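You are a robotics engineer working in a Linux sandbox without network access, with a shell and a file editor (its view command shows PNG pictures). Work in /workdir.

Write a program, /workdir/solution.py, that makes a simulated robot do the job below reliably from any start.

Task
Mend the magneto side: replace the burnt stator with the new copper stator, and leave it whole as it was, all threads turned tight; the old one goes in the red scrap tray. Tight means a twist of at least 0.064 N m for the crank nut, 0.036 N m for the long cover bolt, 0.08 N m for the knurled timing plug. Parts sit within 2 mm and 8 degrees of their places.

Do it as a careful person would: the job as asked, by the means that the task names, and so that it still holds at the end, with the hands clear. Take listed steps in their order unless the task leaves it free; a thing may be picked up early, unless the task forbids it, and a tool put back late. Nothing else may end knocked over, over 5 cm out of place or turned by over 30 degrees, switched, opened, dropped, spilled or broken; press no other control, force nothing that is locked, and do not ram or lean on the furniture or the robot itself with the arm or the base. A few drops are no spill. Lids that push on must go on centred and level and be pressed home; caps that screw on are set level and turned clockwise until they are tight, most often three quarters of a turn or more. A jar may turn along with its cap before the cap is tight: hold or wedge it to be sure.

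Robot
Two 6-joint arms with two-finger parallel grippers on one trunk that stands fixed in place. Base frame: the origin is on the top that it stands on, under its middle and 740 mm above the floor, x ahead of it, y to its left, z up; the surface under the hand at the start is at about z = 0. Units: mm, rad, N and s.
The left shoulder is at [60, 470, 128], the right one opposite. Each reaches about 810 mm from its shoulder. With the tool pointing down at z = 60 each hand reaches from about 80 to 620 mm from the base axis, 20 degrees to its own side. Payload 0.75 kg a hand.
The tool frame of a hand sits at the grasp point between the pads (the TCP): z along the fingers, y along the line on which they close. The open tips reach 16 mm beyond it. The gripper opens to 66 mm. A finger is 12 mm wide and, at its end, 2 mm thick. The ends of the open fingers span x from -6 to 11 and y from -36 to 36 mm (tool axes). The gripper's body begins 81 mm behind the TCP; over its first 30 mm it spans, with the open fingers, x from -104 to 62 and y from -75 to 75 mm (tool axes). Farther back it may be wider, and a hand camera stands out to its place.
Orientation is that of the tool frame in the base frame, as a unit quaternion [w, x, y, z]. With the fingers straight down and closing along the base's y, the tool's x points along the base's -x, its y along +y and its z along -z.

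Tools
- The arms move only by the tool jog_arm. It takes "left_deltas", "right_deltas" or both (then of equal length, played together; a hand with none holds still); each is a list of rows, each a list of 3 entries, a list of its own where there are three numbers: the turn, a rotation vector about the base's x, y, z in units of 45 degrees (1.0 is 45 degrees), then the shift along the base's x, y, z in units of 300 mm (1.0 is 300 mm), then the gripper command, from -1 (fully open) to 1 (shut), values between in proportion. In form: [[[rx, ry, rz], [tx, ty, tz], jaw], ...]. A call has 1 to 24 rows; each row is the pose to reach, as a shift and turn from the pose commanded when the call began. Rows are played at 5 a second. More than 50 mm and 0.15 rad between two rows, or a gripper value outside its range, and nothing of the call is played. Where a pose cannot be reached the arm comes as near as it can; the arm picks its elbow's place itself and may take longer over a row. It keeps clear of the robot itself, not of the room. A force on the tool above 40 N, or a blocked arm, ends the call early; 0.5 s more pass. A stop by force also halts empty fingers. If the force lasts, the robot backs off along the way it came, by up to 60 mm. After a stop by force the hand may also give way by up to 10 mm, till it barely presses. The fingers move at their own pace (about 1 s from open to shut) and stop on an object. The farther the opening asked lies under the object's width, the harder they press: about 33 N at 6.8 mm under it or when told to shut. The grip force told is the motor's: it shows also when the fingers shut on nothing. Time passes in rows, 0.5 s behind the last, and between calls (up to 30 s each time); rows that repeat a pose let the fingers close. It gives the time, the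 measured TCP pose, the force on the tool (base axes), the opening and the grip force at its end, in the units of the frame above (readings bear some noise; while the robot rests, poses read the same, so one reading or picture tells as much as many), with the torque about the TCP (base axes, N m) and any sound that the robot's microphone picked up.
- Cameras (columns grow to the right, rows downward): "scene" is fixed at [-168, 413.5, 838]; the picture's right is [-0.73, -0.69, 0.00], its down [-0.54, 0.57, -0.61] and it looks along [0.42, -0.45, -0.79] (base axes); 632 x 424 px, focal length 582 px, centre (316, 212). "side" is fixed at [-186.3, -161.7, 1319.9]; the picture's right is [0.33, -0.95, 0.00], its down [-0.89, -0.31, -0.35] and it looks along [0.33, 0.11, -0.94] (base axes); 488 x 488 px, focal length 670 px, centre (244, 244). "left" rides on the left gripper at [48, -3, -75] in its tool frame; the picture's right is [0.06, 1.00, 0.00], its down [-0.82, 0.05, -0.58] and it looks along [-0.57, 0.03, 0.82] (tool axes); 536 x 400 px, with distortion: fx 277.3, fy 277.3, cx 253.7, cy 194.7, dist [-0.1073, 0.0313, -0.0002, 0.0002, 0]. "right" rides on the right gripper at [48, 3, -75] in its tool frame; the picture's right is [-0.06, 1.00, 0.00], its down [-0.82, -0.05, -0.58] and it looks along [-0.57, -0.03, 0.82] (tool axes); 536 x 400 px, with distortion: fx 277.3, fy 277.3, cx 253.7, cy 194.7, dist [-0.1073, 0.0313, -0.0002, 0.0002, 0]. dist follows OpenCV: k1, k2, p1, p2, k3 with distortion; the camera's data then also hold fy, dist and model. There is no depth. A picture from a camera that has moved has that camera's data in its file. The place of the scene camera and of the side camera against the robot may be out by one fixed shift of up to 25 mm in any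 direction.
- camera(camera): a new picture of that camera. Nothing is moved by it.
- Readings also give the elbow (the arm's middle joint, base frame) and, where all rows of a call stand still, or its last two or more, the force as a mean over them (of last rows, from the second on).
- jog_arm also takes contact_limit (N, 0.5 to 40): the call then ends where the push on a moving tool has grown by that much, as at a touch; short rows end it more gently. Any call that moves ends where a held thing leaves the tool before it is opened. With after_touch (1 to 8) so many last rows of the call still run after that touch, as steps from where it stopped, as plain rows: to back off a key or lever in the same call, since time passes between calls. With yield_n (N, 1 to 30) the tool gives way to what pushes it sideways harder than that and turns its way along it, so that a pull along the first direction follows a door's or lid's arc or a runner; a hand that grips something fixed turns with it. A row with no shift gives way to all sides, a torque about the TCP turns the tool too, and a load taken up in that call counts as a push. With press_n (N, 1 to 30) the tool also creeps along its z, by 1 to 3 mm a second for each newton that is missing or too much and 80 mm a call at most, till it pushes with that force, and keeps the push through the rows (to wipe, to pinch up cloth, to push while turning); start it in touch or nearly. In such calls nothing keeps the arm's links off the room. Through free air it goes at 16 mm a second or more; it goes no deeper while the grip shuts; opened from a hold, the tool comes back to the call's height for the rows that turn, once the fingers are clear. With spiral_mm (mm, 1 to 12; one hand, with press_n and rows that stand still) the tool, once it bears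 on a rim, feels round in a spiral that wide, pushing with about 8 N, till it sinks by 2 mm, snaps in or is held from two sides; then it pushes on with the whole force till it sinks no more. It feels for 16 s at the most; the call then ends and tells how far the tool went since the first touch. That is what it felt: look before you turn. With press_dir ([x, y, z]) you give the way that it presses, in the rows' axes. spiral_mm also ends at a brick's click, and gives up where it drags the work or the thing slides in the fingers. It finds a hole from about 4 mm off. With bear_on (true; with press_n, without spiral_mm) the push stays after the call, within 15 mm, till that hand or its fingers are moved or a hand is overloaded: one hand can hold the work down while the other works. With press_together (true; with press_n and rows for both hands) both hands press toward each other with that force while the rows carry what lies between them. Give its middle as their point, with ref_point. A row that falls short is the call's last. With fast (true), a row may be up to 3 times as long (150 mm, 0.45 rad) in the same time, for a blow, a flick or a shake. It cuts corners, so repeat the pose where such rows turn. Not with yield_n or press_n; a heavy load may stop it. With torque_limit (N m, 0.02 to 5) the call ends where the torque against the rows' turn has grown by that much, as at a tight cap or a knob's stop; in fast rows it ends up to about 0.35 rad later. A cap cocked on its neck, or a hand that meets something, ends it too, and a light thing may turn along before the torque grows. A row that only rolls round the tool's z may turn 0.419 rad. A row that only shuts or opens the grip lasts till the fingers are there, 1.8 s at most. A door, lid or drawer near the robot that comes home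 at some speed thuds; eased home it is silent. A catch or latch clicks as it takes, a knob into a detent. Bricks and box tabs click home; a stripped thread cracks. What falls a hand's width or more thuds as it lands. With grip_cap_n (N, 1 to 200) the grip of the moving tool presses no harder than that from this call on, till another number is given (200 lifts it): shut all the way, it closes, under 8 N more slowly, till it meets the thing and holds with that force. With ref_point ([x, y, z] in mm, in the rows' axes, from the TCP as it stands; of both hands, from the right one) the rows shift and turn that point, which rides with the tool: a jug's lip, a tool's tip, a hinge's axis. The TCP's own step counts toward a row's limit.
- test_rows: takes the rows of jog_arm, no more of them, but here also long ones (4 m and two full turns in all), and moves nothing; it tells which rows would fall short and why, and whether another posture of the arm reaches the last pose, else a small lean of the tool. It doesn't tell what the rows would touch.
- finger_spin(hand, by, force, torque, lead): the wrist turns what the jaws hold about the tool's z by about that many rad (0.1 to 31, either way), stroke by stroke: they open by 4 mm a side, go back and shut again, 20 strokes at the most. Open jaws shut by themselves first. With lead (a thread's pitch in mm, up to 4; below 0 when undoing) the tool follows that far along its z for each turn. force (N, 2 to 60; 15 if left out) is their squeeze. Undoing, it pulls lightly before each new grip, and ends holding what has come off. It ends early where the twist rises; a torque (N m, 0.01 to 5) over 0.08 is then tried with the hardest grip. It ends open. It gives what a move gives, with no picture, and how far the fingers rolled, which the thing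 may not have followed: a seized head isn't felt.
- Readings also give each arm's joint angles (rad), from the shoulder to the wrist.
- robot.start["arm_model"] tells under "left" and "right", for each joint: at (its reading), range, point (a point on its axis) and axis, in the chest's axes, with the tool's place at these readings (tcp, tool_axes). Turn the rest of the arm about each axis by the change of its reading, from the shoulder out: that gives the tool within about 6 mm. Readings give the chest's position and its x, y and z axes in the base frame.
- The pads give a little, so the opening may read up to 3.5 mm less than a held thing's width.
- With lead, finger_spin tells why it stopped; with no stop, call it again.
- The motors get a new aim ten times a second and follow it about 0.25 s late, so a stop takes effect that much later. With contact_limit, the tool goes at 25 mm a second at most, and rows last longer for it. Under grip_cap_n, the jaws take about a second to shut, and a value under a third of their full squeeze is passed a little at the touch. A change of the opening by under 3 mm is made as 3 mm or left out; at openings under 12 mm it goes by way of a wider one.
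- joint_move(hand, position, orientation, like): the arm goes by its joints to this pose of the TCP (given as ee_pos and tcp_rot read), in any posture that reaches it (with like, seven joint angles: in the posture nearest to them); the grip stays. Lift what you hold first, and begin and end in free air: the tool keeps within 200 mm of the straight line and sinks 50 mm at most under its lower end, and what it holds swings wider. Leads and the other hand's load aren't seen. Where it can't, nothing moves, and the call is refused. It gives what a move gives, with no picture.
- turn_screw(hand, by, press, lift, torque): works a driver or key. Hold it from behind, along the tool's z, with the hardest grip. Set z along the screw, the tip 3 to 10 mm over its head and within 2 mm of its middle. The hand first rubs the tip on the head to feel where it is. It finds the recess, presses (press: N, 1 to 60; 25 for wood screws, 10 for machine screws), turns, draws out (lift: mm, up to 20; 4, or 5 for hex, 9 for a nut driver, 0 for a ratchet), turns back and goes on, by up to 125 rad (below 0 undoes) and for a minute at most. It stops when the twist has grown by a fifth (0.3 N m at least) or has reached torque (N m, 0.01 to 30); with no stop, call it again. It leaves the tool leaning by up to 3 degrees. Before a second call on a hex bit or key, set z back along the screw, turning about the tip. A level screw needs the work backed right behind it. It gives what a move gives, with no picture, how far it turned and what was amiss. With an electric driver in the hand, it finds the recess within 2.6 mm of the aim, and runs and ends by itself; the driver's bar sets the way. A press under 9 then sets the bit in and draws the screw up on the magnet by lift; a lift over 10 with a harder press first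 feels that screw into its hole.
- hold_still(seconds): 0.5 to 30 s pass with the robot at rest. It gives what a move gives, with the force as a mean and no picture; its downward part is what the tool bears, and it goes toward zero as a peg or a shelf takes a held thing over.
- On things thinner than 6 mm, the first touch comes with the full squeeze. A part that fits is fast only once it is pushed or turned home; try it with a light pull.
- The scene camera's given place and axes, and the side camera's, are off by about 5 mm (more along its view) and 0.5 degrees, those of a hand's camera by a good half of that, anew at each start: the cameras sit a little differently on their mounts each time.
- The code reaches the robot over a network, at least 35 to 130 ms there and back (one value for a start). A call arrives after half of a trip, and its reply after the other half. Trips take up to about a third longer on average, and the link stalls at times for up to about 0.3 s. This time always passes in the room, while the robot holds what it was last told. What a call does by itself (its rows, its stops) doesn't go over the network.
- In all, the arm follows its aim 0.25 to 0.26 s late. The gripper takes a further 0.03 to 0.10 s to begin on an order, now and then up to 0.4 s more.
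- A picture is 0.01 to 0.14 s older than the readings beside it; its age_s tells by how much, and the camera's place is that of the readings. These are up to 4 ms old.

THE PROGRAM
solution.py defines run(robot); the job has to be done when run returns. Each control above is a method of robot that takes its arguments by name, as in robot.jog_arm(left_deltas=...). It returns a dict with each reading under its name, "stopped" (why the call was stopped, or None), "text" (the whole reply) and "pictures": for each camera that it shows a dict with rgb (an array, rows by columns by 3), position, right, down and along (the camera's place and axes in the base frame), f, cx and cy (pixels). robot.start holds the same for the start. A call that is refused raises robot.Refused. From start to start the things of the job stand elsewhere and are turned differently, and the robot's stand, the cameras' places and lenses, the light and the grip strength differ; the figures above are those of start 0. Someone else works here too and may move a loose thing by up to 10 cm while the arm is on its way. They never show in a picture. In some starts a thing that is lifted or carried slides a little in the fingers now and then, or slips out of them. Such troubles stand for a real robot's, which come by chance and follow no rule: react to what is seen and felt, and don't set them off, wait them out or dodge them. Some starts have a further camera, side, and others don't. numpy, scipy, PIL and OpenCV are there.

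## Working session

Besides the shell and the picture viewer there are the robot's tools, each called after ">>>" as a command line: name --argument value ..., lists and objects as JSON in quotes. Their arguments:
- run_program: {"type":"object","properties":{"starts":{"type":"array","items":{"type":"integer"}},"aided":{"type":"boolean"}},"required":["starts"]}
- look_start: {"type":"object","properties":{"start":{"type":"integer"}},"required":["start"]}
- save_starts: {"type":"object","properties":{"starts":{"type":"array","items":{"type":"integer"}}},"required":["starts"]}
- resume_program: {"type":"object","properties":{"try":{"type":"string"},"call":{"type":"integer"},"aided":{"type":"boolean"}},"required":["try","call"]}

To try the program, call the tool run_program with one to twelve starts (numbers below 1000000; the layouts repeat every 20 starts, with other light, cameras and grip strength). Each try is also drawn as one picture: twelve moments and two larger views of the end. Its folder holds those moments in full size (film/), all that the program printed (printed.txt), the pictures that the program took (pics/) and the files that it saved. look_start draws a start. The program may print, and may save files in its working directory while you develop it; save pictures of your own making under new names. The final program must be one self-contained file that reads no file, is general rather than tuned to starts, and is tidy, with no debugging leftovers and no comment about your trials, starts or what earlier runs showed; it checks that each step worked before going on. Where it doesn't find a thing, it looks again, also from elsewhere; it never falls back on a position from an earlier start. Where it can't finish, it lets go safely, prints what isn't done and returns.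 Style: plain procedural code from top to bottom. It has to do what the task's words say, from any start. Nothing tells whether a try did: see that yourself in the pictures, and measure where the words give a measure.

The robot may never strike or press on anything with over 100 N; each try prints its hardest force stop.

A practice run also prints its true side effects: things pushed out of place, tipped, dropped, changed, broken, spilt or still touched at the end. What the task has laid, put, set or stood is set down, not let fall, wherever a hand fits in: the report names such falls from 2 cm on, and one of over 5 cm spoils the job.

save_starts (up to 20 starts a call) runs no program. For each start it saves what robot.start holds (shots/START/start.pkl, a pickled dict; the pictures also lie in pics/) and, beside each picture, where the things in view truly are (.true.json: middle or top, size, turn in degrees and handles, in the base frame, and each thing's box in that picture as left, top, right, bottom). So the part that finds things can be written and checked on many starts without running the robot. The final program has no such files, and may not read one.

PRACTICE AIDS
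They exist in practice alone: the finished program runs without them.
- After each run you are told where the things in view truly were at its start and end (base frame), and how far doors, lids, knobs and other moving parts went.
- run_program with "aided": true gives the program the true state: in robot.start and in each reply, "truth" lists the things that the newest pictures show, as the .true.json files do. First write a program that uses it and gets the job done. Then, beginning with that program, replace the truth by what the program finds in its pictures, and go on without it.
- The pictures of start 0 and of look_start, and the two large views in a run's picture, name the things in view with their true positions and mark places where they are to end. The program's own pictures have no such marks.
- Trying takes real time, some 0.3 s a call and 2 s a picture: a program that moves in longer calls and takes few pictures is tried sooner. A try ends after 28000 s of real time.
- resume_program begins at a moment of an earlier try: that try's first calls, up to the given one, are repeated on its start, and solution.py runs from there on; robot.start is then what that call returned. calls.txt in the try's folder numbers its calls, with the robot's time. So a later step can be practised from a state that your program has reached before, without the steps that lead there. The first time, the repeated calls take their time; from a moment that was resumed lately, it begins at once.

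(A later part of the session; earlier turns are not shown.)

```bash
        moves = (np.arange(6) == 0) & (np.abs(wanted) > 0.0015)
        weights = np.array([1, 1, 0, 70, 70, 70])
        rest = miss - J @ (wanted * moves)
        trim = np.linalg.lstsq(J[:, 3:] * weights[:, None], rest * weights, rcond=None)[0]
        rest = rest - J[:, 3:] @ trim
        if abs(rest[2]) > 0.9 * height_within or np.linalg.norm(rest[3:]) > 0.5 * DEG:
            moves[1:3], trim = np.abs(wanted[1:3]) > 0.001, wanted[3:]
        down, up, sag = play(arm, q)
        more = np.where(moves & (wanted * last > 0), more + 0.002 * (np.abs(wanted) > 0.6 * np.abs(last)), 0)
        last = wanted * moves
        friction = np.maximum(np.where(wanted > 0, up, down) - [.0005, .003, .003, 0, 0, 0], 0)
        lead = np.sign(last) * (friction + more * [0.5, 1, 1, 0, 0, 0])
        goal = q + 0.6 * last + np.r_[0, 0, 0, trim]
        if send(arm, [goal - sag + bias + lead] * 2 + [goal - sag + bias + 0.4 * lead] * 2)['stopped']:
            break
        bias[3:] = np.clip(bias[3:] + 0.25 * np.clip(goal - arm.q, -0.008, 0.008)[3:], -0.006, 0.006)


def go(arm, p, R, **tolerances):
    if not glide(arm, p, R)['stopped']:
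        settle(arm, p, R, **tolerances)


def rise(arm, by):
    p, R = pose(arm)
    return glide(arm, p + by * UP, R, 20)


def roll(arm, angle, pace=0.4, **options):
    """Turn only the last joint, to this angle."""
    change = angle - arm.aim[5]
    count = int(abs(change) / pace) + 1
    axis, start = forward(arm, arm.aim)[2][3:, 5], arm.aim
    for first in range(0, count, 24):
        rows = range(1, min(24, count - first) + 1)
        steps = [(axis * change * row / count, np.zeros(3)) for row in rows]
        reply = jog(arm, steps, np.r_[start[:5], start[5] + change * (first + rows[-1]) / count], **options)
        if reply['stopped']:
            break
    return reply


def jaws(arm, width, **options):
    """Open the fingers to this width; 0 shuts them."""
    arm.jaw = float(np.clip(1 - width / 33, -1, 1))
    return jog(arm, [(np.zeros(3), np.zeros(3))], arm.aim, **options)


EOF
cat > src/30_vision.py <<'EOF'
# ---------------------------------------------------------------- pictures

# Edges are sought in three channels: brightness, red against green, yellow against blue.
CHANNELS = np.array([[0.35, 0.5, 0.15], [1.6, -1.6, 0], [0.5, 0.5, -1]], np.float32)
ANY, BRIGHT, DARK = (0, 0, 0), (1, 0, 0), (-1, 0, 0)
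BENCH, METAL, BRASS, COPPER, RED, GREEN, YELLOW = range(7)


def camera_place(picture):
    axes = np.array([picture['right'], picture['down'], picture['along']]).T
    return nearest_rotation(axes), np.array(picture['position'], float)


def make_shot(picture, camera, R, t, learn):
    """A picture with its place, its edge channels and, for each material, how well each pixel fits it."""
    rgb = np.array(picture['rgb'], np.float32)
    level = np.log(cv2.GaussianBlur(rgb, (0, 0), 1.0) + 8)
    red, blue = level[..., 0] - level[..., 1], level[..., 2] - level[..., 1]
    greenish = (red + blue < -0.16) & (red < 0.05) & (blue < -0.03) & (level[..., 1] > 4.0)
    tints = world.tints.setdefault(camera, [(-0.1, -0.17)])
    if learn and greenish.sum() > 8000:
        tints += [(np.median(red[greenish]), np.median(blue[greenish]))] * 2
    bench_red, bench_blue = np.median(tints, 0)
    red, blue = red - bench_red, blue - bench_blue
    materials = np.dstack([
        ramp(blue, 0.10, 0.05) * ramp(blue, -0.16, -0.10) * ramp(red, 0.36, 0.26) * ramp(red, -0.25, -0.15),
        ramp(red + blue, 0.08, 0.2) * ramp(blue, -0.02, 0.06) * ramp(red, 0.45, 0.35),
        ramp(red, 0.04, 0.12) * ramp(red, 0.45, 0.35) * ramp(blue, -0.02, -0.12),
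        ramp(red, 0.3, 0.5) * ramp(blue, -0.1, -0.3),
        ramp(red, 0.5, 0.8) * ramp(blue, -0.5, -0.35),
        ramp(red, -0.15, -0.35),
        ramp(red, 0.1, 0.2) * ramp(blue, -0.25, -0.5)]).astype(np.float32)
    return Record(R=R, t=t, focal=np.array([picture['f'], picture.get('fy', picture['f'])]),
                  centre=np.array([picture['cx'], picture['cy']]), dist=picture.get('dist', np.zeros(5)),
                  channels=cv2.GaussianBlur(rgb / 255, (0, 0), 0.7) @ CHANNELS.T, materials=materials,
                  clear=np.ones(rgb.shape[:2], np.float32))


def fixed_shot(picture, camera):
    R, t = camera_place(picture)
    return make_shot(picture, camera, world.axes.T @ R, (t - world.origin) @ world.axes, True)


def shoot(arm, learn=False):
    """A picture from a hand, with the fingers masked out."""
    picture = call('camera', camera=arm.name)['pictures'][arm.name]
    shot = make_shot(picture, arm.name, *lens_pose(arm, arm.q, arm.calibration), learn)
    shot.q, shot.width = arm.q, arm.width
    p, R = pose(arm)
    height, width = shot.clear.shape
    for side in (-1, 1):
        inner, outer, along_inner, along_outer = finger_edges(side, arm.width)
        corners = np.array([inner + 60 * along_inner, inner, outer, outer + 38 * along_outer])
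        root, *middle, knuckle = project(shot, corners @ R.T + p)
        border = width / 2 + side * width
        outline = [[root[0], height], root, *middle, knuckle, [border, knuckle[1] + side * 18], [border, height]]
        cv2.fillPoly(shot.clear, [np.round(outline).astype(np.int32)], 0)
    margin = 7 if len(arm.views) > 5 else 21
    shot.clear = cv2.erode(shot.clear, np.ones((margin, margin), np.uint8))
    return shot


def finger_edges(side, width):
    """A fingertip's far inner and near outer corner and the ways of their edges, in the tool frame."""
    return (np.array([-1.76, side * width / 2, 16]), np.array([8.16, side * (width / 2 + 1.86), 16]),
            np.array([-0.352, side * 0.097, -1]), np.array([0.201, side * 0.435, -1]))


def project(shot, points):
    """The pixels of points; those behind or far beside the camera land outside the picture."""
    seen = (points - shot.t) @ shot.R
    xy = seen[..., :2] / np.maximum(seen[..., 2:], 1)
    xy /= np.maximum(1, np.linalg.norm(xy, axis=-1, keepdims=True) / 2)
    k1, k2, p1, p2 = shot.dist[:4]
    r2 = (xy ** 2).sum(-1, keepdims=True)
    xy = xy * (1 + k1 * r2 + k2 * r2 ** 2) + 2 * xy[..., :1] * xy[..., 1:] * [p1, p2] + (r2 + 2 * xy ** 2) * [p2, p1]
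    return xy * shot.focal + shot.centre


def sample(image, pixels, blend=cv2.INTER_LINEAR):
    """An image's values at these pixels; zero outside it."""
    flat = pixels.reshape(-1, 2).astype(np.float32)
    rows = np.pad(flat, ((0, -len(flat) % 256), (0, 0))).reshape(-1, 256, 2)
    values = cv2.remap(image, rows, None, blend).reshape((-1,) + image.shape[2:])
    return values[:len(flat)].reshape(pixels.shape[:-1] + image.shape[2:])


def level_grid(middle, half, step, z):
    """Points of a level square round a middle, indexed by x and then y."""
    offsets = np.arange(-half, half + 1) * step
    x, y = np.meshgrid(middle[0] + offsets, middle[1] + offsets, indexing='ij')
    return np.dstack([x, y, np.full(x.shape, float(z))])


def search(shot, patches, near, radius, step, yaws):
    """The best place and yaw, and their score, for a thing given as (points, material, weight) patches."""
    half = int(np.ceil(radius / step))
    pad = int(max(span(points.T).max() for points, _, _ in patches) / step) + 1
    layers = []
    for points, material, weight in patches:
        pixels = project(shot, level_grid(near, half + pad, step, near[2] + points[0, 2]))
        layer = sample((shot.materials[..., material] - 0.4) * shot.clear, pixels)
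        layers.append(cv2.GaussianBlur(layer, (0, 0), 0.7) * weight / len(points))
    best = Record(score=-np.inf)
    for yaw in yaws:
        total = np.zeros((2 * half + 1, 2 * half + 1), np.float32)
        for (points, _, _), layer in zip(patches, layers):
            for i, j in np.rint((points @ spin(yaw).T)[:, :2] / step).astype(int) + pad:
                total += layer[i:i + 2 * half + 1, j:j + 2 * half + 1]
        i, j = np.unravel_index(total.argmax(), total.shape)
        if total[i, j] > best.score:
            best = Record(score=total[i, j], R=spin(yaw), t=near + np.array([i - half, j - half, 0]) * step)
    best.score /= sum(0.6 * weight if weight > 0 else -0.4 * weight for _, _, weight in patches)
    return best


def find_edges(shot, points, normals, tangents, contrast, within):
    """For each model point the strongest fitting edge near it: its pixel, its normal, whether seen and found."""
    pixels = project(shot, points)
    along = project(shot, points + 0.1 * tangents) - pixels
    along /= np.linalg.norm(along, axis=1)[:, None] + 1e-12
    across = along[:, ::-1] * [1, -1]
    across *= np.sign(((project(shot, points + 0.1 * normals) - pixels) * across).sum(1))[:, None]
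    offsets = np.arange(-within - 1, within + 1.01, 0.5)
    strips = (pixels[:, None, None] + offsets[:, None, None] * across[:, None, None]
              + np.array([-1.2, 0, 1.2])[:, None] * along[:, None, None])
    profile = sample(shot.channels, strips, cv2.INTER_CUBIC).mean(2)
    fall, offsets = profile[:, :-2] - profile[:, 2:], offsets[1:-1]
    signed = np.maximum(0, np.einsum('nsc,nc->ns', fall, contrast))
    strength = np.where(np.any(contrast, axis=1)[:, None], signed, np.linalg.norm(fall, axis=2))
    peaks = (strength[:, 1:-1] > strength[:, :-2]) & (strength[:, 1:-1] >= strength[:, 2:])
    merit = peaks * strength[:, 1:-1] / (1 + (offsets[1:-1] / within) ** 2)
    k, each = merit.argmax(1) + 1, np.arange(len(points))
    before, peak, after = strength[each, k - 1], strength[each, k], strength[each, k + 1]
    shift = offsets[k] + np.clip(0.25 * (before - after) / np.minimum(before - 2 * peak + after, -1e-9), -0.5, 0.5)
    edges = pixels + shift[:, None] * across
    inside = np.all((pixels > within + 2) & (pixels < np.array(shot.clear.shape[::-1]) - within - 3), axis=1)
    seen = inside & (sample(shot.clear, pixels) > 0.9)
    return edges, across, seen, seen & (merit.max(1) > 0) & (peak > 0.01) & (sample(shot.clear, edges) > 0.5)


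def fit(shot, outline, R0, t0, spread, ranges=(6, 4, 3, 2, 2)):
    """Move a thing from its guessed pose, within the given spread, until its outline lies on the edges."""
    R, t, stiffness = R0, t0, 1 / np.array(spread) ** 2
    for within in ranges:
        points, normals, tangents, contrast = outline((shot.t - t) @ R)
        edges, across, seen, found = find_edges(shot, points @ R.T + t, normals @ R.T, tangents @ R.T, contrast, within)
        for _ in range(3):
            levers = points @ R.T
            pixels = project(shot, levers + t)
            miss = ((pixels - edges) * across).sum(1)
            slope = np.array([((project(shot, levers + t + 0.01 * axis) - pixels) * across).sum(1) / 0.01
                              for axis in np.eye(3)]).T
            J = np.hstack([slope, np.cross(levers, slope)])
            weight = found / (1 + (miss / (within / 3.5)) ** 2) / (within / 3) ** 2
            information = J.T @ (J * weight[:, None])
            strayed = np.r_[t - t0, turn_vector(R @ R0.T)]
            step = -np.linalg.solve(information + np.diag(stiffness), J.T @ (weight * miss) + stiffness * strayed)
            R, t = turn(step[3:]) @ R, t + step[:3]
    count = int((found & (np.abs(miss) < 1)).sum())
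    return Record(R=R, t=t, information=information, count=count, share=count / max(seen.sum(), 1))


# ---------------------------------------------------------------- shapes of the things

def circle(radius, z, count, middle=(0, 0)):
    return np.array([polar(radius, degrees, z) for degrees in np.arange(count) * 360 / count]) + [*middle[:2], 0]


def rim(radius, z, count, contrast=ANY, middle=(0, 0)):
    """Rows of point, outward normal, tangent and contrast for a level circle."""
    normals = circle(1, 0, count)
    return np.hstack([circle(radius, z, count, middle), normals, np.cross(UP, normals), np.tile(contrast, (count, 1))])


def side(a, b, count, contrast=ANY, normal=None):
    """The same for a straight edge, which has the thing on its left unless a normal is given."""
    a, b = np.array(a, float), np.array(b, float)
    tangent = (b - a) / np.linalg.norm(b - a)
    normal = np.cross(tangent, UP) if normal is None else normal
    return np.array([[*(a + (b - a) * (i + 0.5) / count), *normal, *tangent, *contrast] for i in range(count)])


def facing(rows, eye):
    """For each row, how much its side is turned toward the eye: the sine of that angle."""
    sight = eye - rows[:, :3]
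    return (sight * rows[:, 3:6]).sum(1) / np.linalg.norm(sight, axis=1)


def far(rows, eye, slack=0.05):
    return rows[facing(rows, eye) < slack]


def near(rows, eye, slack=0.05):
    return rows[facing(rows, eye) > slack]


def visible(edges, eye, posts=()):
    """Split rows into their four parts, without those that upright posts (x, y, radius, low, high) hide."""
    rows = np.vstack(edges)
    for x, y, radius, low, high in posts:
        sight, off = eye - rows[:, :3], rows[:, :2] - [x, y]
        first, last = (np.clip((z - rows[:, 2]) / sight[:, 2], 0, 1) for z in (low, high))
        share = np.clip(-(off * sight[:, :2]).sum(1) / (sight[:, :2] ** 2).sum(1), first, last)
        rows = rows[(rows[:, 2] > high - 2) | (span((off + share[:, None] * sight[:, :2]).T) > radius)]
    return np.hsplit(rows, 4)


CASE = np.array([(-91.73, 55.82), (-93.71, -60.08), (-73.65, -149.88), (-19.83, -177.96), (61.73, -171.92),
                 (95.77, -60.16), (91.58, 61.77), (34.38, 99.97), (-30.09, 99.57)])
SWITCH, SPROCKET = (-45, -125), (25, -132)
BOLTS = [polar(80, degrees) for degrees in (92, 212, 332)]
CASE_RIM = np.vstack([side([*a, 0], [*b, 0], 4) for a, b in zip(CASE, np.roll(CASE, -1, 0))])
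ENGINE_PATCHES = [(CASE_RIM[:, :3] - 10 * CASE_RIM[:, 3:6] + 50 * UP, METAL, 2),
                  (CASE_RIM[:, :3] + 14 * CASE_RIM[:, 3:6] + 35 * UP, METAL, -2),
                  (circle(4, 72, 4, SWITCH), GREEN, 1), (circle(10, 85, 8, SPROCKET), YELLOW, 1)]


def case_edges(eye):
    """The case shows its upper rim on the far side and its lower rim on the near side."""
    edges = [far(rim(9.61, 72.77, 16, (0, -1, 0), SWITCH), eye), far(rim(12.18, 86, 20, (0, 0, 1), SPROCKET), eye),
             rim(6.96, 86.9, 14, (0.3, 0, -1), SPROCKET)]
    edges += [rim(3.75, 53.9, 10, DARK, hole) for hole in ((-75.22, -85.03), (69.85, -98.28), (49.77, -160.24))]
    for a, b in zip(CASE, np.roll(CASE, -1, 0)):
        length = np.linalg.norm(b - a)
        along = (b - a) / length
        outward = np.array([along[1], -along[0]])
        toward = (eye[:2] - a) @ outward
        if not -8 < toward < 25:
            z, out = (21.9, 1.49 * outward) if toward > 0 else (48.7, 0)
            edges.append(side([*(a + 7 * along + out), z], [*(b - 7 * along + out), z], int(length / 5), (0.3, 1, 0)))
    return edges


def closed_engine_outline(eye):
    edges = case_edges(eye) + [far(rim(68.96, 113.4, 60), eye), rim(14.68, 138.96, 24)]
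    posts = [(0, 0, 70, 52, 110), (0, 0, 22, 117, 128), (0, 0, 16, 128, 139), (*SPROCKET, 28, 62, 72),
             (*SPROCKET, 14, 62, 84), (*SWITCH, 11, 52, 71), (-70, 42, 10, 52, 75), (66, 50, 10, 52, 75)]
    return visible(edges + [rim(5.19, 124, 12, ANY, bolt) for bolt in BOLTS], eye,
                   posts + [(*bolt[:2], 9, 52, 124) for bolt in BOLTS])


def finger_outline(width):
    edges = []
    for way in (-1, 1):
        inner, outer, along_inner, along_outer = finger_edges(way, width)
        edges += [side(outer + 2 * along_outer, outer + 18 * along_outer, 10, DARK, UP),
                  side(inner + [1, 0, 0], inner + [9, 0, 0], 6, DARK, (0, -way, 0)),
                  side(inner + 2 * along_inner, inner + 25 * along_inner, 10, DARK, (0, -way, 0))]
    return lambda eye: visible(edges, eye)


EOF
cat > src/40_calib.py <<'EOF'
# ---------------------------------------------------------------- finding the engine and calibrating the arms

FREE_SIGHT = np.array([-np.sin(15 * DEG), 0, np.cos(15 * DEG)])
# Views of the engine: the point looked at, the distance, the roll and the outward lean in degrees.
CALIBRATION_VIEWS = [((0, -40, 60), 330, 0, 10), ((5, -30, 60), 280, 1.3, 0), ((0, -10, 60), 240, 2.6, 0),
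                     ((10, -50, 60), 230, 0.6, 0), ((0, -20, 60), 300, -0.6, 30), ((5, -30, 60), 280, -1.3, 0),
                     ((0, -10, 60), 240, -2.6, 0)]


def overlook(arm, degrees, radius=240, z=320):
    """Swing to a high place on the arm's own side, at this bearing from straight ahead toward the middle."""
    p = shoulder(arm) + polar(radius, -arm.side * degrees, z) @ world.axes
    swing(arm, readings_for(arm, p, upright(arm, p)))


def park(arm):
    p, R = pose(arm)
    if p[2] < 190:
        glide(arm, p * FLAT + 200 * UP, leaning(arm, p * FLAT + 200 * UP, R))
    overlook(arm, 0)


def leaning(arm, p, R):
    """These tool axes, leant outward as far as it takes to keep the elbow well bent at p."""
    across = np.cross(UP, p - shoulder(arm)) / reach(arm, p)
    for degrees in range(0, 60, 2):
        leant = turn(-across * degrees * DEG) @ R
        if np.linalg.norm(p - 196 * leant[:, 2] - shoulder(arm) - 128 * UP) < 565:
            break
    return leant


def view_pose(arm, target, distance, angle, lean=0):
    """A tool pose whose camera sees the target in the part of its picture that is free of the fingers."""
    across = np.cross(UP, target - shoulder(arm)) / reach(arm, target)
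    for degrees in range(lean, 60, 2):
        R = turn(-across * degrees * DEG) @ upright(arm, target, angle)
        p = target - R @ (distance * FREE_SIGHT + arm.lens_t)
        if np.allclose(leaning(arm, p, R), R):
            break
    return p, R


def find_engine(start):
    """Set the frame of all places on the engine, from the first picture that shows it."""
    def pictures():
        yield from (fixed_shot(picture, name) for name, picture in start['pictures'].items() if 'dist' not in picture)
        for arm in world.arms:
            overlook(arm, 0)
        yield fixed_shot(call('camera', camera='scene')['pictures']['scene'], 'scene')
        for arm in world.arms:
            for degrees in (40, 70):
                overlook(arm, degrees, 400)
                yield shoot(arm, True)
            overlook(arm, 0)

    for shot in pictures():
        found = search(shot, ENGINE_PATCHES, np.array([250.0, 0, 0]), 250, 5, np.arange(0, 360, 5) * DEG)
        if found.score > 0.45:
            found = fit(shot, closed_engine_outline, found.R, found.t, [10, 10, 0.1, 1e-4, 1e-4, 0.05], (4, 3, 2))
            world.origin, world.axes = found.t * FLAT, spin(heading(found.R[:, 0]))
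            return
    raise Stuck('the engine was not found')


def sight_engine(arm, outline=closed_engine_outline):
    """Take a picture, fit the engine in it and let that improve the arm's calibration."""
    shot = shoot(arm, outline is closed_engine_outline)
    guess, spread, ranges = Record(R=np.eye(3), t=np.zeros(3)), [3] * 3 + [0.02] * 3, (5, 3, 2, 2)
    if len(arm.views) < 3:
        guess = search(shot, ENGINE_PATCHES, np.zeros(3), 90, 3, np.arange(-12, 13, 2) * DEG)
        spread, ranges = [20] * 3 + [0.08] * 3, (10, 10, 8, 6, 4, 3, 2, 2)
    found = fit(shot, outline, guess.R, guess.t, spread, ranges)
    note('sight', arm.name, len(arm.views), found.count, round(found.share, 2), found.t, turn_vector(found.R) / DEG)
    if found.count < 45 or found.share < 0.55:
        return None
    doubt = np.linalg.inv(found.information + np.diag(1 / np.array(spread) ** 2)) * 2
    whitener = np.linalg.inv(np.linalg.cholesky(doubt + np.diag([0.25 ** 2] * 3 + [0.0012 ** 2] * 3)))
    arm.views.append((arm.q, shot.R.T @ found.R, (found.t - shot.t) @ shot.R, whitener))
    recalibrate(arm)
    return shot


def recalibrate(arm):
    """Find the calibration with which all views put the engine at the origin."""
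    def misses(calibration):
        rows = []
        for q, R_seen, t_seen, whitener in arm.views:
            R, t = lens_pose(arm, q, calibration)
            rows.append(whitener @ np.r_[R @ t_seen + t, turn_vector(R @ R_seen)])
        return np.array(rows)

    for round_ in range(4):
        miss = misses(arm.calibration)
        J = np.array([(misses(arm.calibration + 1e-4 * step) - miss).ravel() / 1e-4 for step in np.diag(arm.spread)]).T
        weight = np.repeat(1 / (1 + (miss ** 2).sum(1) / 25 * (round_ > 0)), 6)
        strayed = (arm.calibration - arm.expected) / arm.spread
        step = np.linalg.solve(J.T @ (J * weight[:, None]) + np.eye(18), J.T @ (weight * miss.ravel()) + strayed)
        arm.calibration = arm.calibration - step * arm.spread


def measure_fingers(arm, shots):
    """Views of the engine do not tell how far the fingertips lie before the camera; their own edges do."""
    shifts = []
    for shot in shots:
        shot = Record(**{**vars(shot), 'clear': np.ones_like(shot.clear)})
        shot.R, shot.t = turn(arm.calibration[LENS_TURN]) @ arm.lens_R, arm.lens_t + arm.calibration[LENS_SHIFT]
        fits = [fit(shot, finger_outline(shot.width), np.eye(3), z * UP, [0.5, 0.5, 4] + [1e-4] * 3, (5, 3, 2))
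                for z in (-5, 0, 5)]
        best = max(fits, key=lambda found: found.count)
        if best.share > 0.6:
            shifts.append(best.t)
    note('fingers', arm.name, len(shifts), np.median(shifts, 0), np.std(shifts, 0))
    if not shifts:
        raise Stuck(f'the {arm.name} camera does not show its fingers')
    arm.expected[8], arm.spread[8] = arm.calibration[8] - np.median(shifts, 0)[2], 0.05
    recalibrate(arm)


def calibrate(arm):
    """Look at the engine from several sides until the arm's errors are known. Gives the pictures."""
    shots = []
    for attempt in range(2):
        for target, distance, angle, lean in CALIBRATION_VIEWS:
            p, R = view_pose(arm, np.array(target) + attempt * 20 * UP, distance, angle, lean)
            if clears_pole(p, R):
                swing(arm, readings_for(arm, p, R))
                shots.append(sight_engine(arm))
        shots = [shot for shot in shots if shot]
        if len(shots) >= 6:
            measure_fingers(arm, shots)
            return shots
    raise Stuck(f'the {arm.name} camera does not get a clear view of the engine')


def begin(robot):
    world.robot, world.tints = robot, {}
    world.origin, world.axes = np.zeros(3), np.eye(3)
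    world.arms = [make_arm(robot.start, name) for name in ('left', 'right')]
    take_readings(robot.start)
    for arm in world.arms:
        swing(arm, arm.q)


EOF
cat > src/90_dev.py <<'EOF'

# ==== development only
import pickle, sys, os, traceback, zlib
np.set_printoptions(precision=2, suppress=True, linewidth=200)
DEV = Record(calls=0, truth=None, clock=0, out=None, last=None)
def note(*a):
    print('[%d %.0f]' % (DEV.calls, DEV.clock), *a, file=DEV.out, flush=True)
def dev_load(folder):
    out = []
    with open(folder + '/rec.pkl', 'rb') as f:
        while True:
            try: out.append(pickle.load(f))
            except EOFError: return out
class DevEnd(BaseException): pass
class DevRobot:
    def __init__(self, robot, resume=None):
        self.robot = robot; self.old = dev_load('/workdir/runs/' + resume[0])[:resume[1] + 1] if resume else []
        self.Refused = robot.Refused if robot else type('Refused', (Exception,), {})
        self.f = open('rec.pkl', 'wb') if robot else None
        self.start = self.old[0][2] if resume else robot.start
        DEV.calls = 0; DEV.truth = self.start.get('truth')
        if robot: pickle.dump(('start', {}, self.start), self.f)
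    def __getattr__(self, name):
        def f(**k):
            DEV.calls += 1
            if DEV.calls < len(self.old):
                n, k, r = self.old[DEV.calls]
                if n != name: raise RuntimeError('replay differs at %d: %s for %s' % (DEV.calls, name, n))
            elif self.robot is None: raise DevEnd()
            else:
                try: r = getattr(self.robot, name)(**k)
                except self.Refused as e: r = {'refused': str(e)}
            if self.f: pickle.dump((name, k, r), self.f); self.f.flush()
            if 'refused' in r: note('REFUSED', name, r['refused']); raise self.Refused(r['refused'])
            DEV.truth = r.get('truth', DEV.truth); DEV.clock = r.get('clock', DEV.clock); DEV.last = r
            if r.get('stopped') and 'torque' not in r['stopped']: note('STOP', r['stopped'][:110])
            for l in r['text'].split('\n'):
                if 'heard' in l: note(l)
            return r
        return f
def true(name):
    return [(t['centre'], t['yaw'], t['tilt']) for t in DEV.truth or [] if name in t['name'] and 'centre' in t]
real_run = run
def run(robot):
    DEV.out = open('log.txt', 'w')
    try: real_run(DevRobot(robot, RESUME))
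    except Exception: traceback.print_exc(file=DEV.out); print('CRASH', traceback.format_exc()[-300:])
EOF
cat > build.sh <<'EOF'
#!/bin/bash
# usage: build.sh [jobfile] [resume-run resume-call]
cd /workdir; job=${1:-src/60_job.py}
{ cat src/[1-5]*.py $job src/90_dev.py; if [ -n "$2" ]; then echo "RESUME = ('$2', $3)"; else echo "RESUME = None"; fi; } > solution.py
python -m py_compile solution.py
EOF
chmod +x build.sh
cat > /tmp/job.py <<'EOF'
def run(robot):
    begin(robot); find_engine(robot.start); note('engine', world.origin, heading(world.axes[:, 0]) / DEG, true('plug'))
    for arm in world.arms: overlook(arm, 0)
    for arm in world.arms:
        calibrate(arm); note(arm.calibration[:6] / DEG, arm.calibration[6:9], arm.calibration[9:15] / DEG, arm.calibration[15:])
        for b in BOLTS + [np.zeros(3)]:
            if reach(arm, b) < 525:
                p = b + 185 * UP; R = upright(arm, p); swing(arm, readings_for(arm, p + 30 * UP, leaning(arm, p + 30 * UP, R))); go(arm, p, R); sight_engine(arm)
        rise(arm, 10)
        for d in (70, 35, 0, -30):
            overlook(arm, d); shoot(arm, True)
        overlook(arm, 0)
    call('camera', camera='scene')
EOF
./build.sh /tmp/job.py
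cat > dev/off.py <<'EOF'
import os; os.environ['OMP_NUM_THREADS']='1'; os.environ['OPENBLAS_NUM_THREADS']='1'
import glob, sys, pickle, json, time
def load_src(job=None):
    for f in sorted(glob.glob('/workdir/src/[1-5]*.py')) + [job or '/workdir/src/60_job.py', '/workdir/src/90_dev.py']:
        exec(compile(open(f).read(), f, 'exec'), globals())
    DEV.out = sys.stdout
def replay(name, upto=10**6):
    try: real_run(DevRobot(None, (name, upto)))
    except DevEnd: pass
def draw(shot, outline, R, t, k=2, im=None):
    if im is None:
        im = np.clip(shot.channels @ np.linalg.inv(CHANNELS.T) * 255, 0, 255).astype(np.uint8)[:, :, ::-1]
        im = (im * (0.7 + 0.3 * shot.clear[..., None])).astype(np.uint8); im = cv2.resize(im, None, fx=k, fy=k, interpolation=cv2.INTER_CUBIC)
    P, N, T, C = outline((shot.t - t) @ R); e, a, seen, found = find_edges(shot, P @ R.T + t, N @ R.T, T @ R.T, C, 2); uv = project(shot, P @ R.T + t)
    good = found & (np.linalg.norm(e - uv, axis=1) < 1)
    for p, s, g in zip(uv, seen, good):
        if s: cv2.circle(im, tuple(np.round((p + .5) * k - .5).astype(int).tolist()), 1, (255, 0, 255) if g else (0, 0, 255), -1 if g else 1)
    return im
def tile(ims, cols, out='/tmp/m.png'):
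    H = max(i.shape[0] for i in ims); W = max(i.shape[1] for i in ims)
    ims = [np.pad(i, ((0, H - i.shape[0]), (0, W - i.shape[1]), (0, 0))) for i in ims]
    while len(ims) % cols: ims.append(np.zeros_like(ims[0]))
    cv2.imwrite(out, np.vstack([np.hstack(ims[i:i + cols]) for i in range(0, len(ims), cols)]))
EOF
cat > /tmp/b.py <<'EOF'
exec(open('/workdir/dev/off.py').read()); load_src('/tmp/job.py')
for s in range(20):
    st=pickle.load(open(f'shots/{s}/start.pkl','rb')); world.tints={}; world.origin=np.zeros(3); world.axes=np.eye(3); o=[]
    T={t['name']:t for t in json.load(open(f'shots/{s}/pics/000_scene.true.json'))} if 0 else None
    for cam in ('scene','side'):
        t0=time.time(); shot=fixed_shot(st['pictures'][cam],cam)
        f=search(shot, ENGINE_PATCHES, np.array([250.0, 0, 0]), 250, 5, np.arange(0, 360, 5) * DEG)
        g=fit(shot, closed_engine_outline, f.R, f.t, [10, 10, 0.1, 1e-4, 1e-4, 0.05], (4, 3, 2))
        o+=[cam,'%.2f'%f.score,f.t[:2],round(heading(f.R[:,0])/DEG),g.t[:2],round(heading(g.R[:,0])/DEG,1),'%.2f'%g.share]
    a=make_arm(st,'left'); b=make_arm(st,'right')
    print(s,*o,a.lens_t,b.lens_t,'%.1f'%(time.time()-t0))
EOF
python /tmp/b.py
```

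```text
0 scene 0.34 [240.  55.] 5 [243.14  54.91] 3.9 0.29 side 0.23 [235.  70.] 5 [244.22  70.34] 0.6 0.71 [ 48.    -2.34 -75.55] [ 48.08   2.63 -74.96] 0.1
1 scene 0.37 [245.  45.] 0 [249.87  44.21] -0.1 0.53 side 0.27 [230.  65.] 5 [236.48  63.26] 3.2 0.48 [ 47.7   -3.29 -75.47] [ 47.06   2.46 -75.43] 0.1
2 scene 0.17 [200.   5.] 5 [207.97  -1.57] 3.3 0.36 side 0.28 [200.  15.] 0 [202.58  15.39] -0.1 0.65 [ 48.03  -2.73 -75.46] [ 47.84   2.73 -75.36] 0.1
3 scene 0.34 [255. -70.] 5 [258.15 -68.52] 2.5 0.42 side 0.33 [250. -35.] 0 [252.61 -36.74] -0.2 0.58 [ 46.99  -3.13 -75.28] [ 46.07   3.34 -73.47] 0.1
4 scene 0.41 [195.  40.] 5 [198.43  36.93] 4.5 0.36 side 0.36 [195.  55.] 0 [195.87  53.78] 0.4 0.44 [ 47.    -2.89 -75.45] [ 46.98   2.97 -75.28] 0.1
5 scene 0.30 [235.  70.] 0 [242.94  64.31] 0.0 0.87 side 0.32 [250.  65.] 5 [259.75  62.16] 0.5 0.71 [ 47.59  -2.99 -75.25] [ 47.72   2.56 -75.34] 0.1
6 scene 0.30 [240. -50.] 5 [244.72 -54.65] 4.0 0.33 side 0.29 [240. -35.] 0 [245.64 -37.12] -0.4 0.81 [ 46.78  -3.09 -74.59] [ 47.89   2.43 -75.25] 0.1
7 scene 0.34 [185. -40.] 5 [187.32 -46.07] 4.5 0.36 side 0.31 [195. -35.] 0 [194.65 -36.63] -0.1 0.80 [ 47.75  -3.1  -75.13] [ 47.59   2.73 -75.65] 0.1
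8 scene 0.31 [240.  60.] 0 [246.62  65.38] 1.4 0.62 side 0.31 [250.  50.] 0 [250.14  47.25] 0.5 0.46 [ 47.15  -3.09 -75.27] [ 47.18   3.52 -75.38] 0.1
9 scene 0.25 [200.  40.] 5 [208.44  37.34] 0.6 0.48 side 0.20 [200.  55.] 0 [205.57  56.76] 0.0 0.80 [ 47.2   -2.29 -75.46] [ 47.4    3.39 -75.15] 0.1
10 scene 0.33 [250. -35.] 0 [252.68 -31.74] 0.5 0.66 side 0.32 [240. -50.] 0 [243.95 -53.88] -0.0 0.66 [ 47.53  -3.17 -75.47] [ 47.19   2.63 -75.15] 0.1
11 scene 0.44 [195.   5.] 5 [199.71   2.11] 3.9 0.34 side 0.40 [200.  10.] 0 [199.21  11.36] 0.1 0.84 [ 47.69  -2.73 -75.17] [ 47.68   3.18 -75.36] 0.1
12 scene 0.08 [235. -35.] 5 [240.38 -34.06] 3.2 0.51 side 0.34 [235. -45.] 5 [239.48 -46.79] 4.3 0.38 [ 47.53  -3.53 -75.37] [ 46.99   2.28 -75.36] 0.1
13 scene 0.35 [185.   0.] 5 [187.93  -2.04] 4.3 0.34 side 0.33 [200.  15.] 0 [200.54  17.74] -0.3 0.82 [ 47.13  -3.43 -75.17] [ 47.33   3.13 -75.26] 0.1
14 scene 0.21 [235.  60.] 0 [238.96  59.14] -0.2 0.94 side 0.31 [255.  60.] 0 [254.05  59.87] 0.3 0.84 [ 47.1   -2.94 -75.36] [ 47.56   3.45 -75.54] 0.1
15 scene 0.43 [185.  55.] 5 [189.55  53.27] 4.6 0.29 side 0.23 [190.  70.] 5 [196.97  69.17] 2.2 0.43 [ 48.2   -2.84 -75.35] [ 48.01   2.65 -75.33] 0.1
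16 scene 0.32 [230.  65.] 0 [234.3   71.38] 0.5 0.93 side 0.29 [245.  55.] 0 [247.99  54.01] 0.0 0.52 [ 47.49  -3.23 -75.36] [ 47.04   2.38 -75.57] 0.1
17 scene 0.23 [195. -50.] 0 [201.56 -50.99] 0.3 0.45 side 0.16 [190. -40.] 0 [194.8  -38.69] -0.2 0.89 [ 48.15  -3.04 -75.34] [ 47.75   2.14 -75.55] 0.1
18 scene 0.51 [200.   0.] 0 [201.35  -3.71] 0.3 0.65 side 0.35 [190.   5.] 0 [190.97   6.6 ] -0.2 0.71 [ 47.34  -3.08 -75.36] [ 46.53   3.22 -75.17] 0.1
19 scene 0.38 [190.  20.] 5 [194.04  16.85] 4.6 0.29 side 0.33 [200.  10.] 0 [202.14  10.45] 0.6 0.45 [ 47.89  -2.68 -75.37] [ 48.04   2.73 -75.56] 0.1
```

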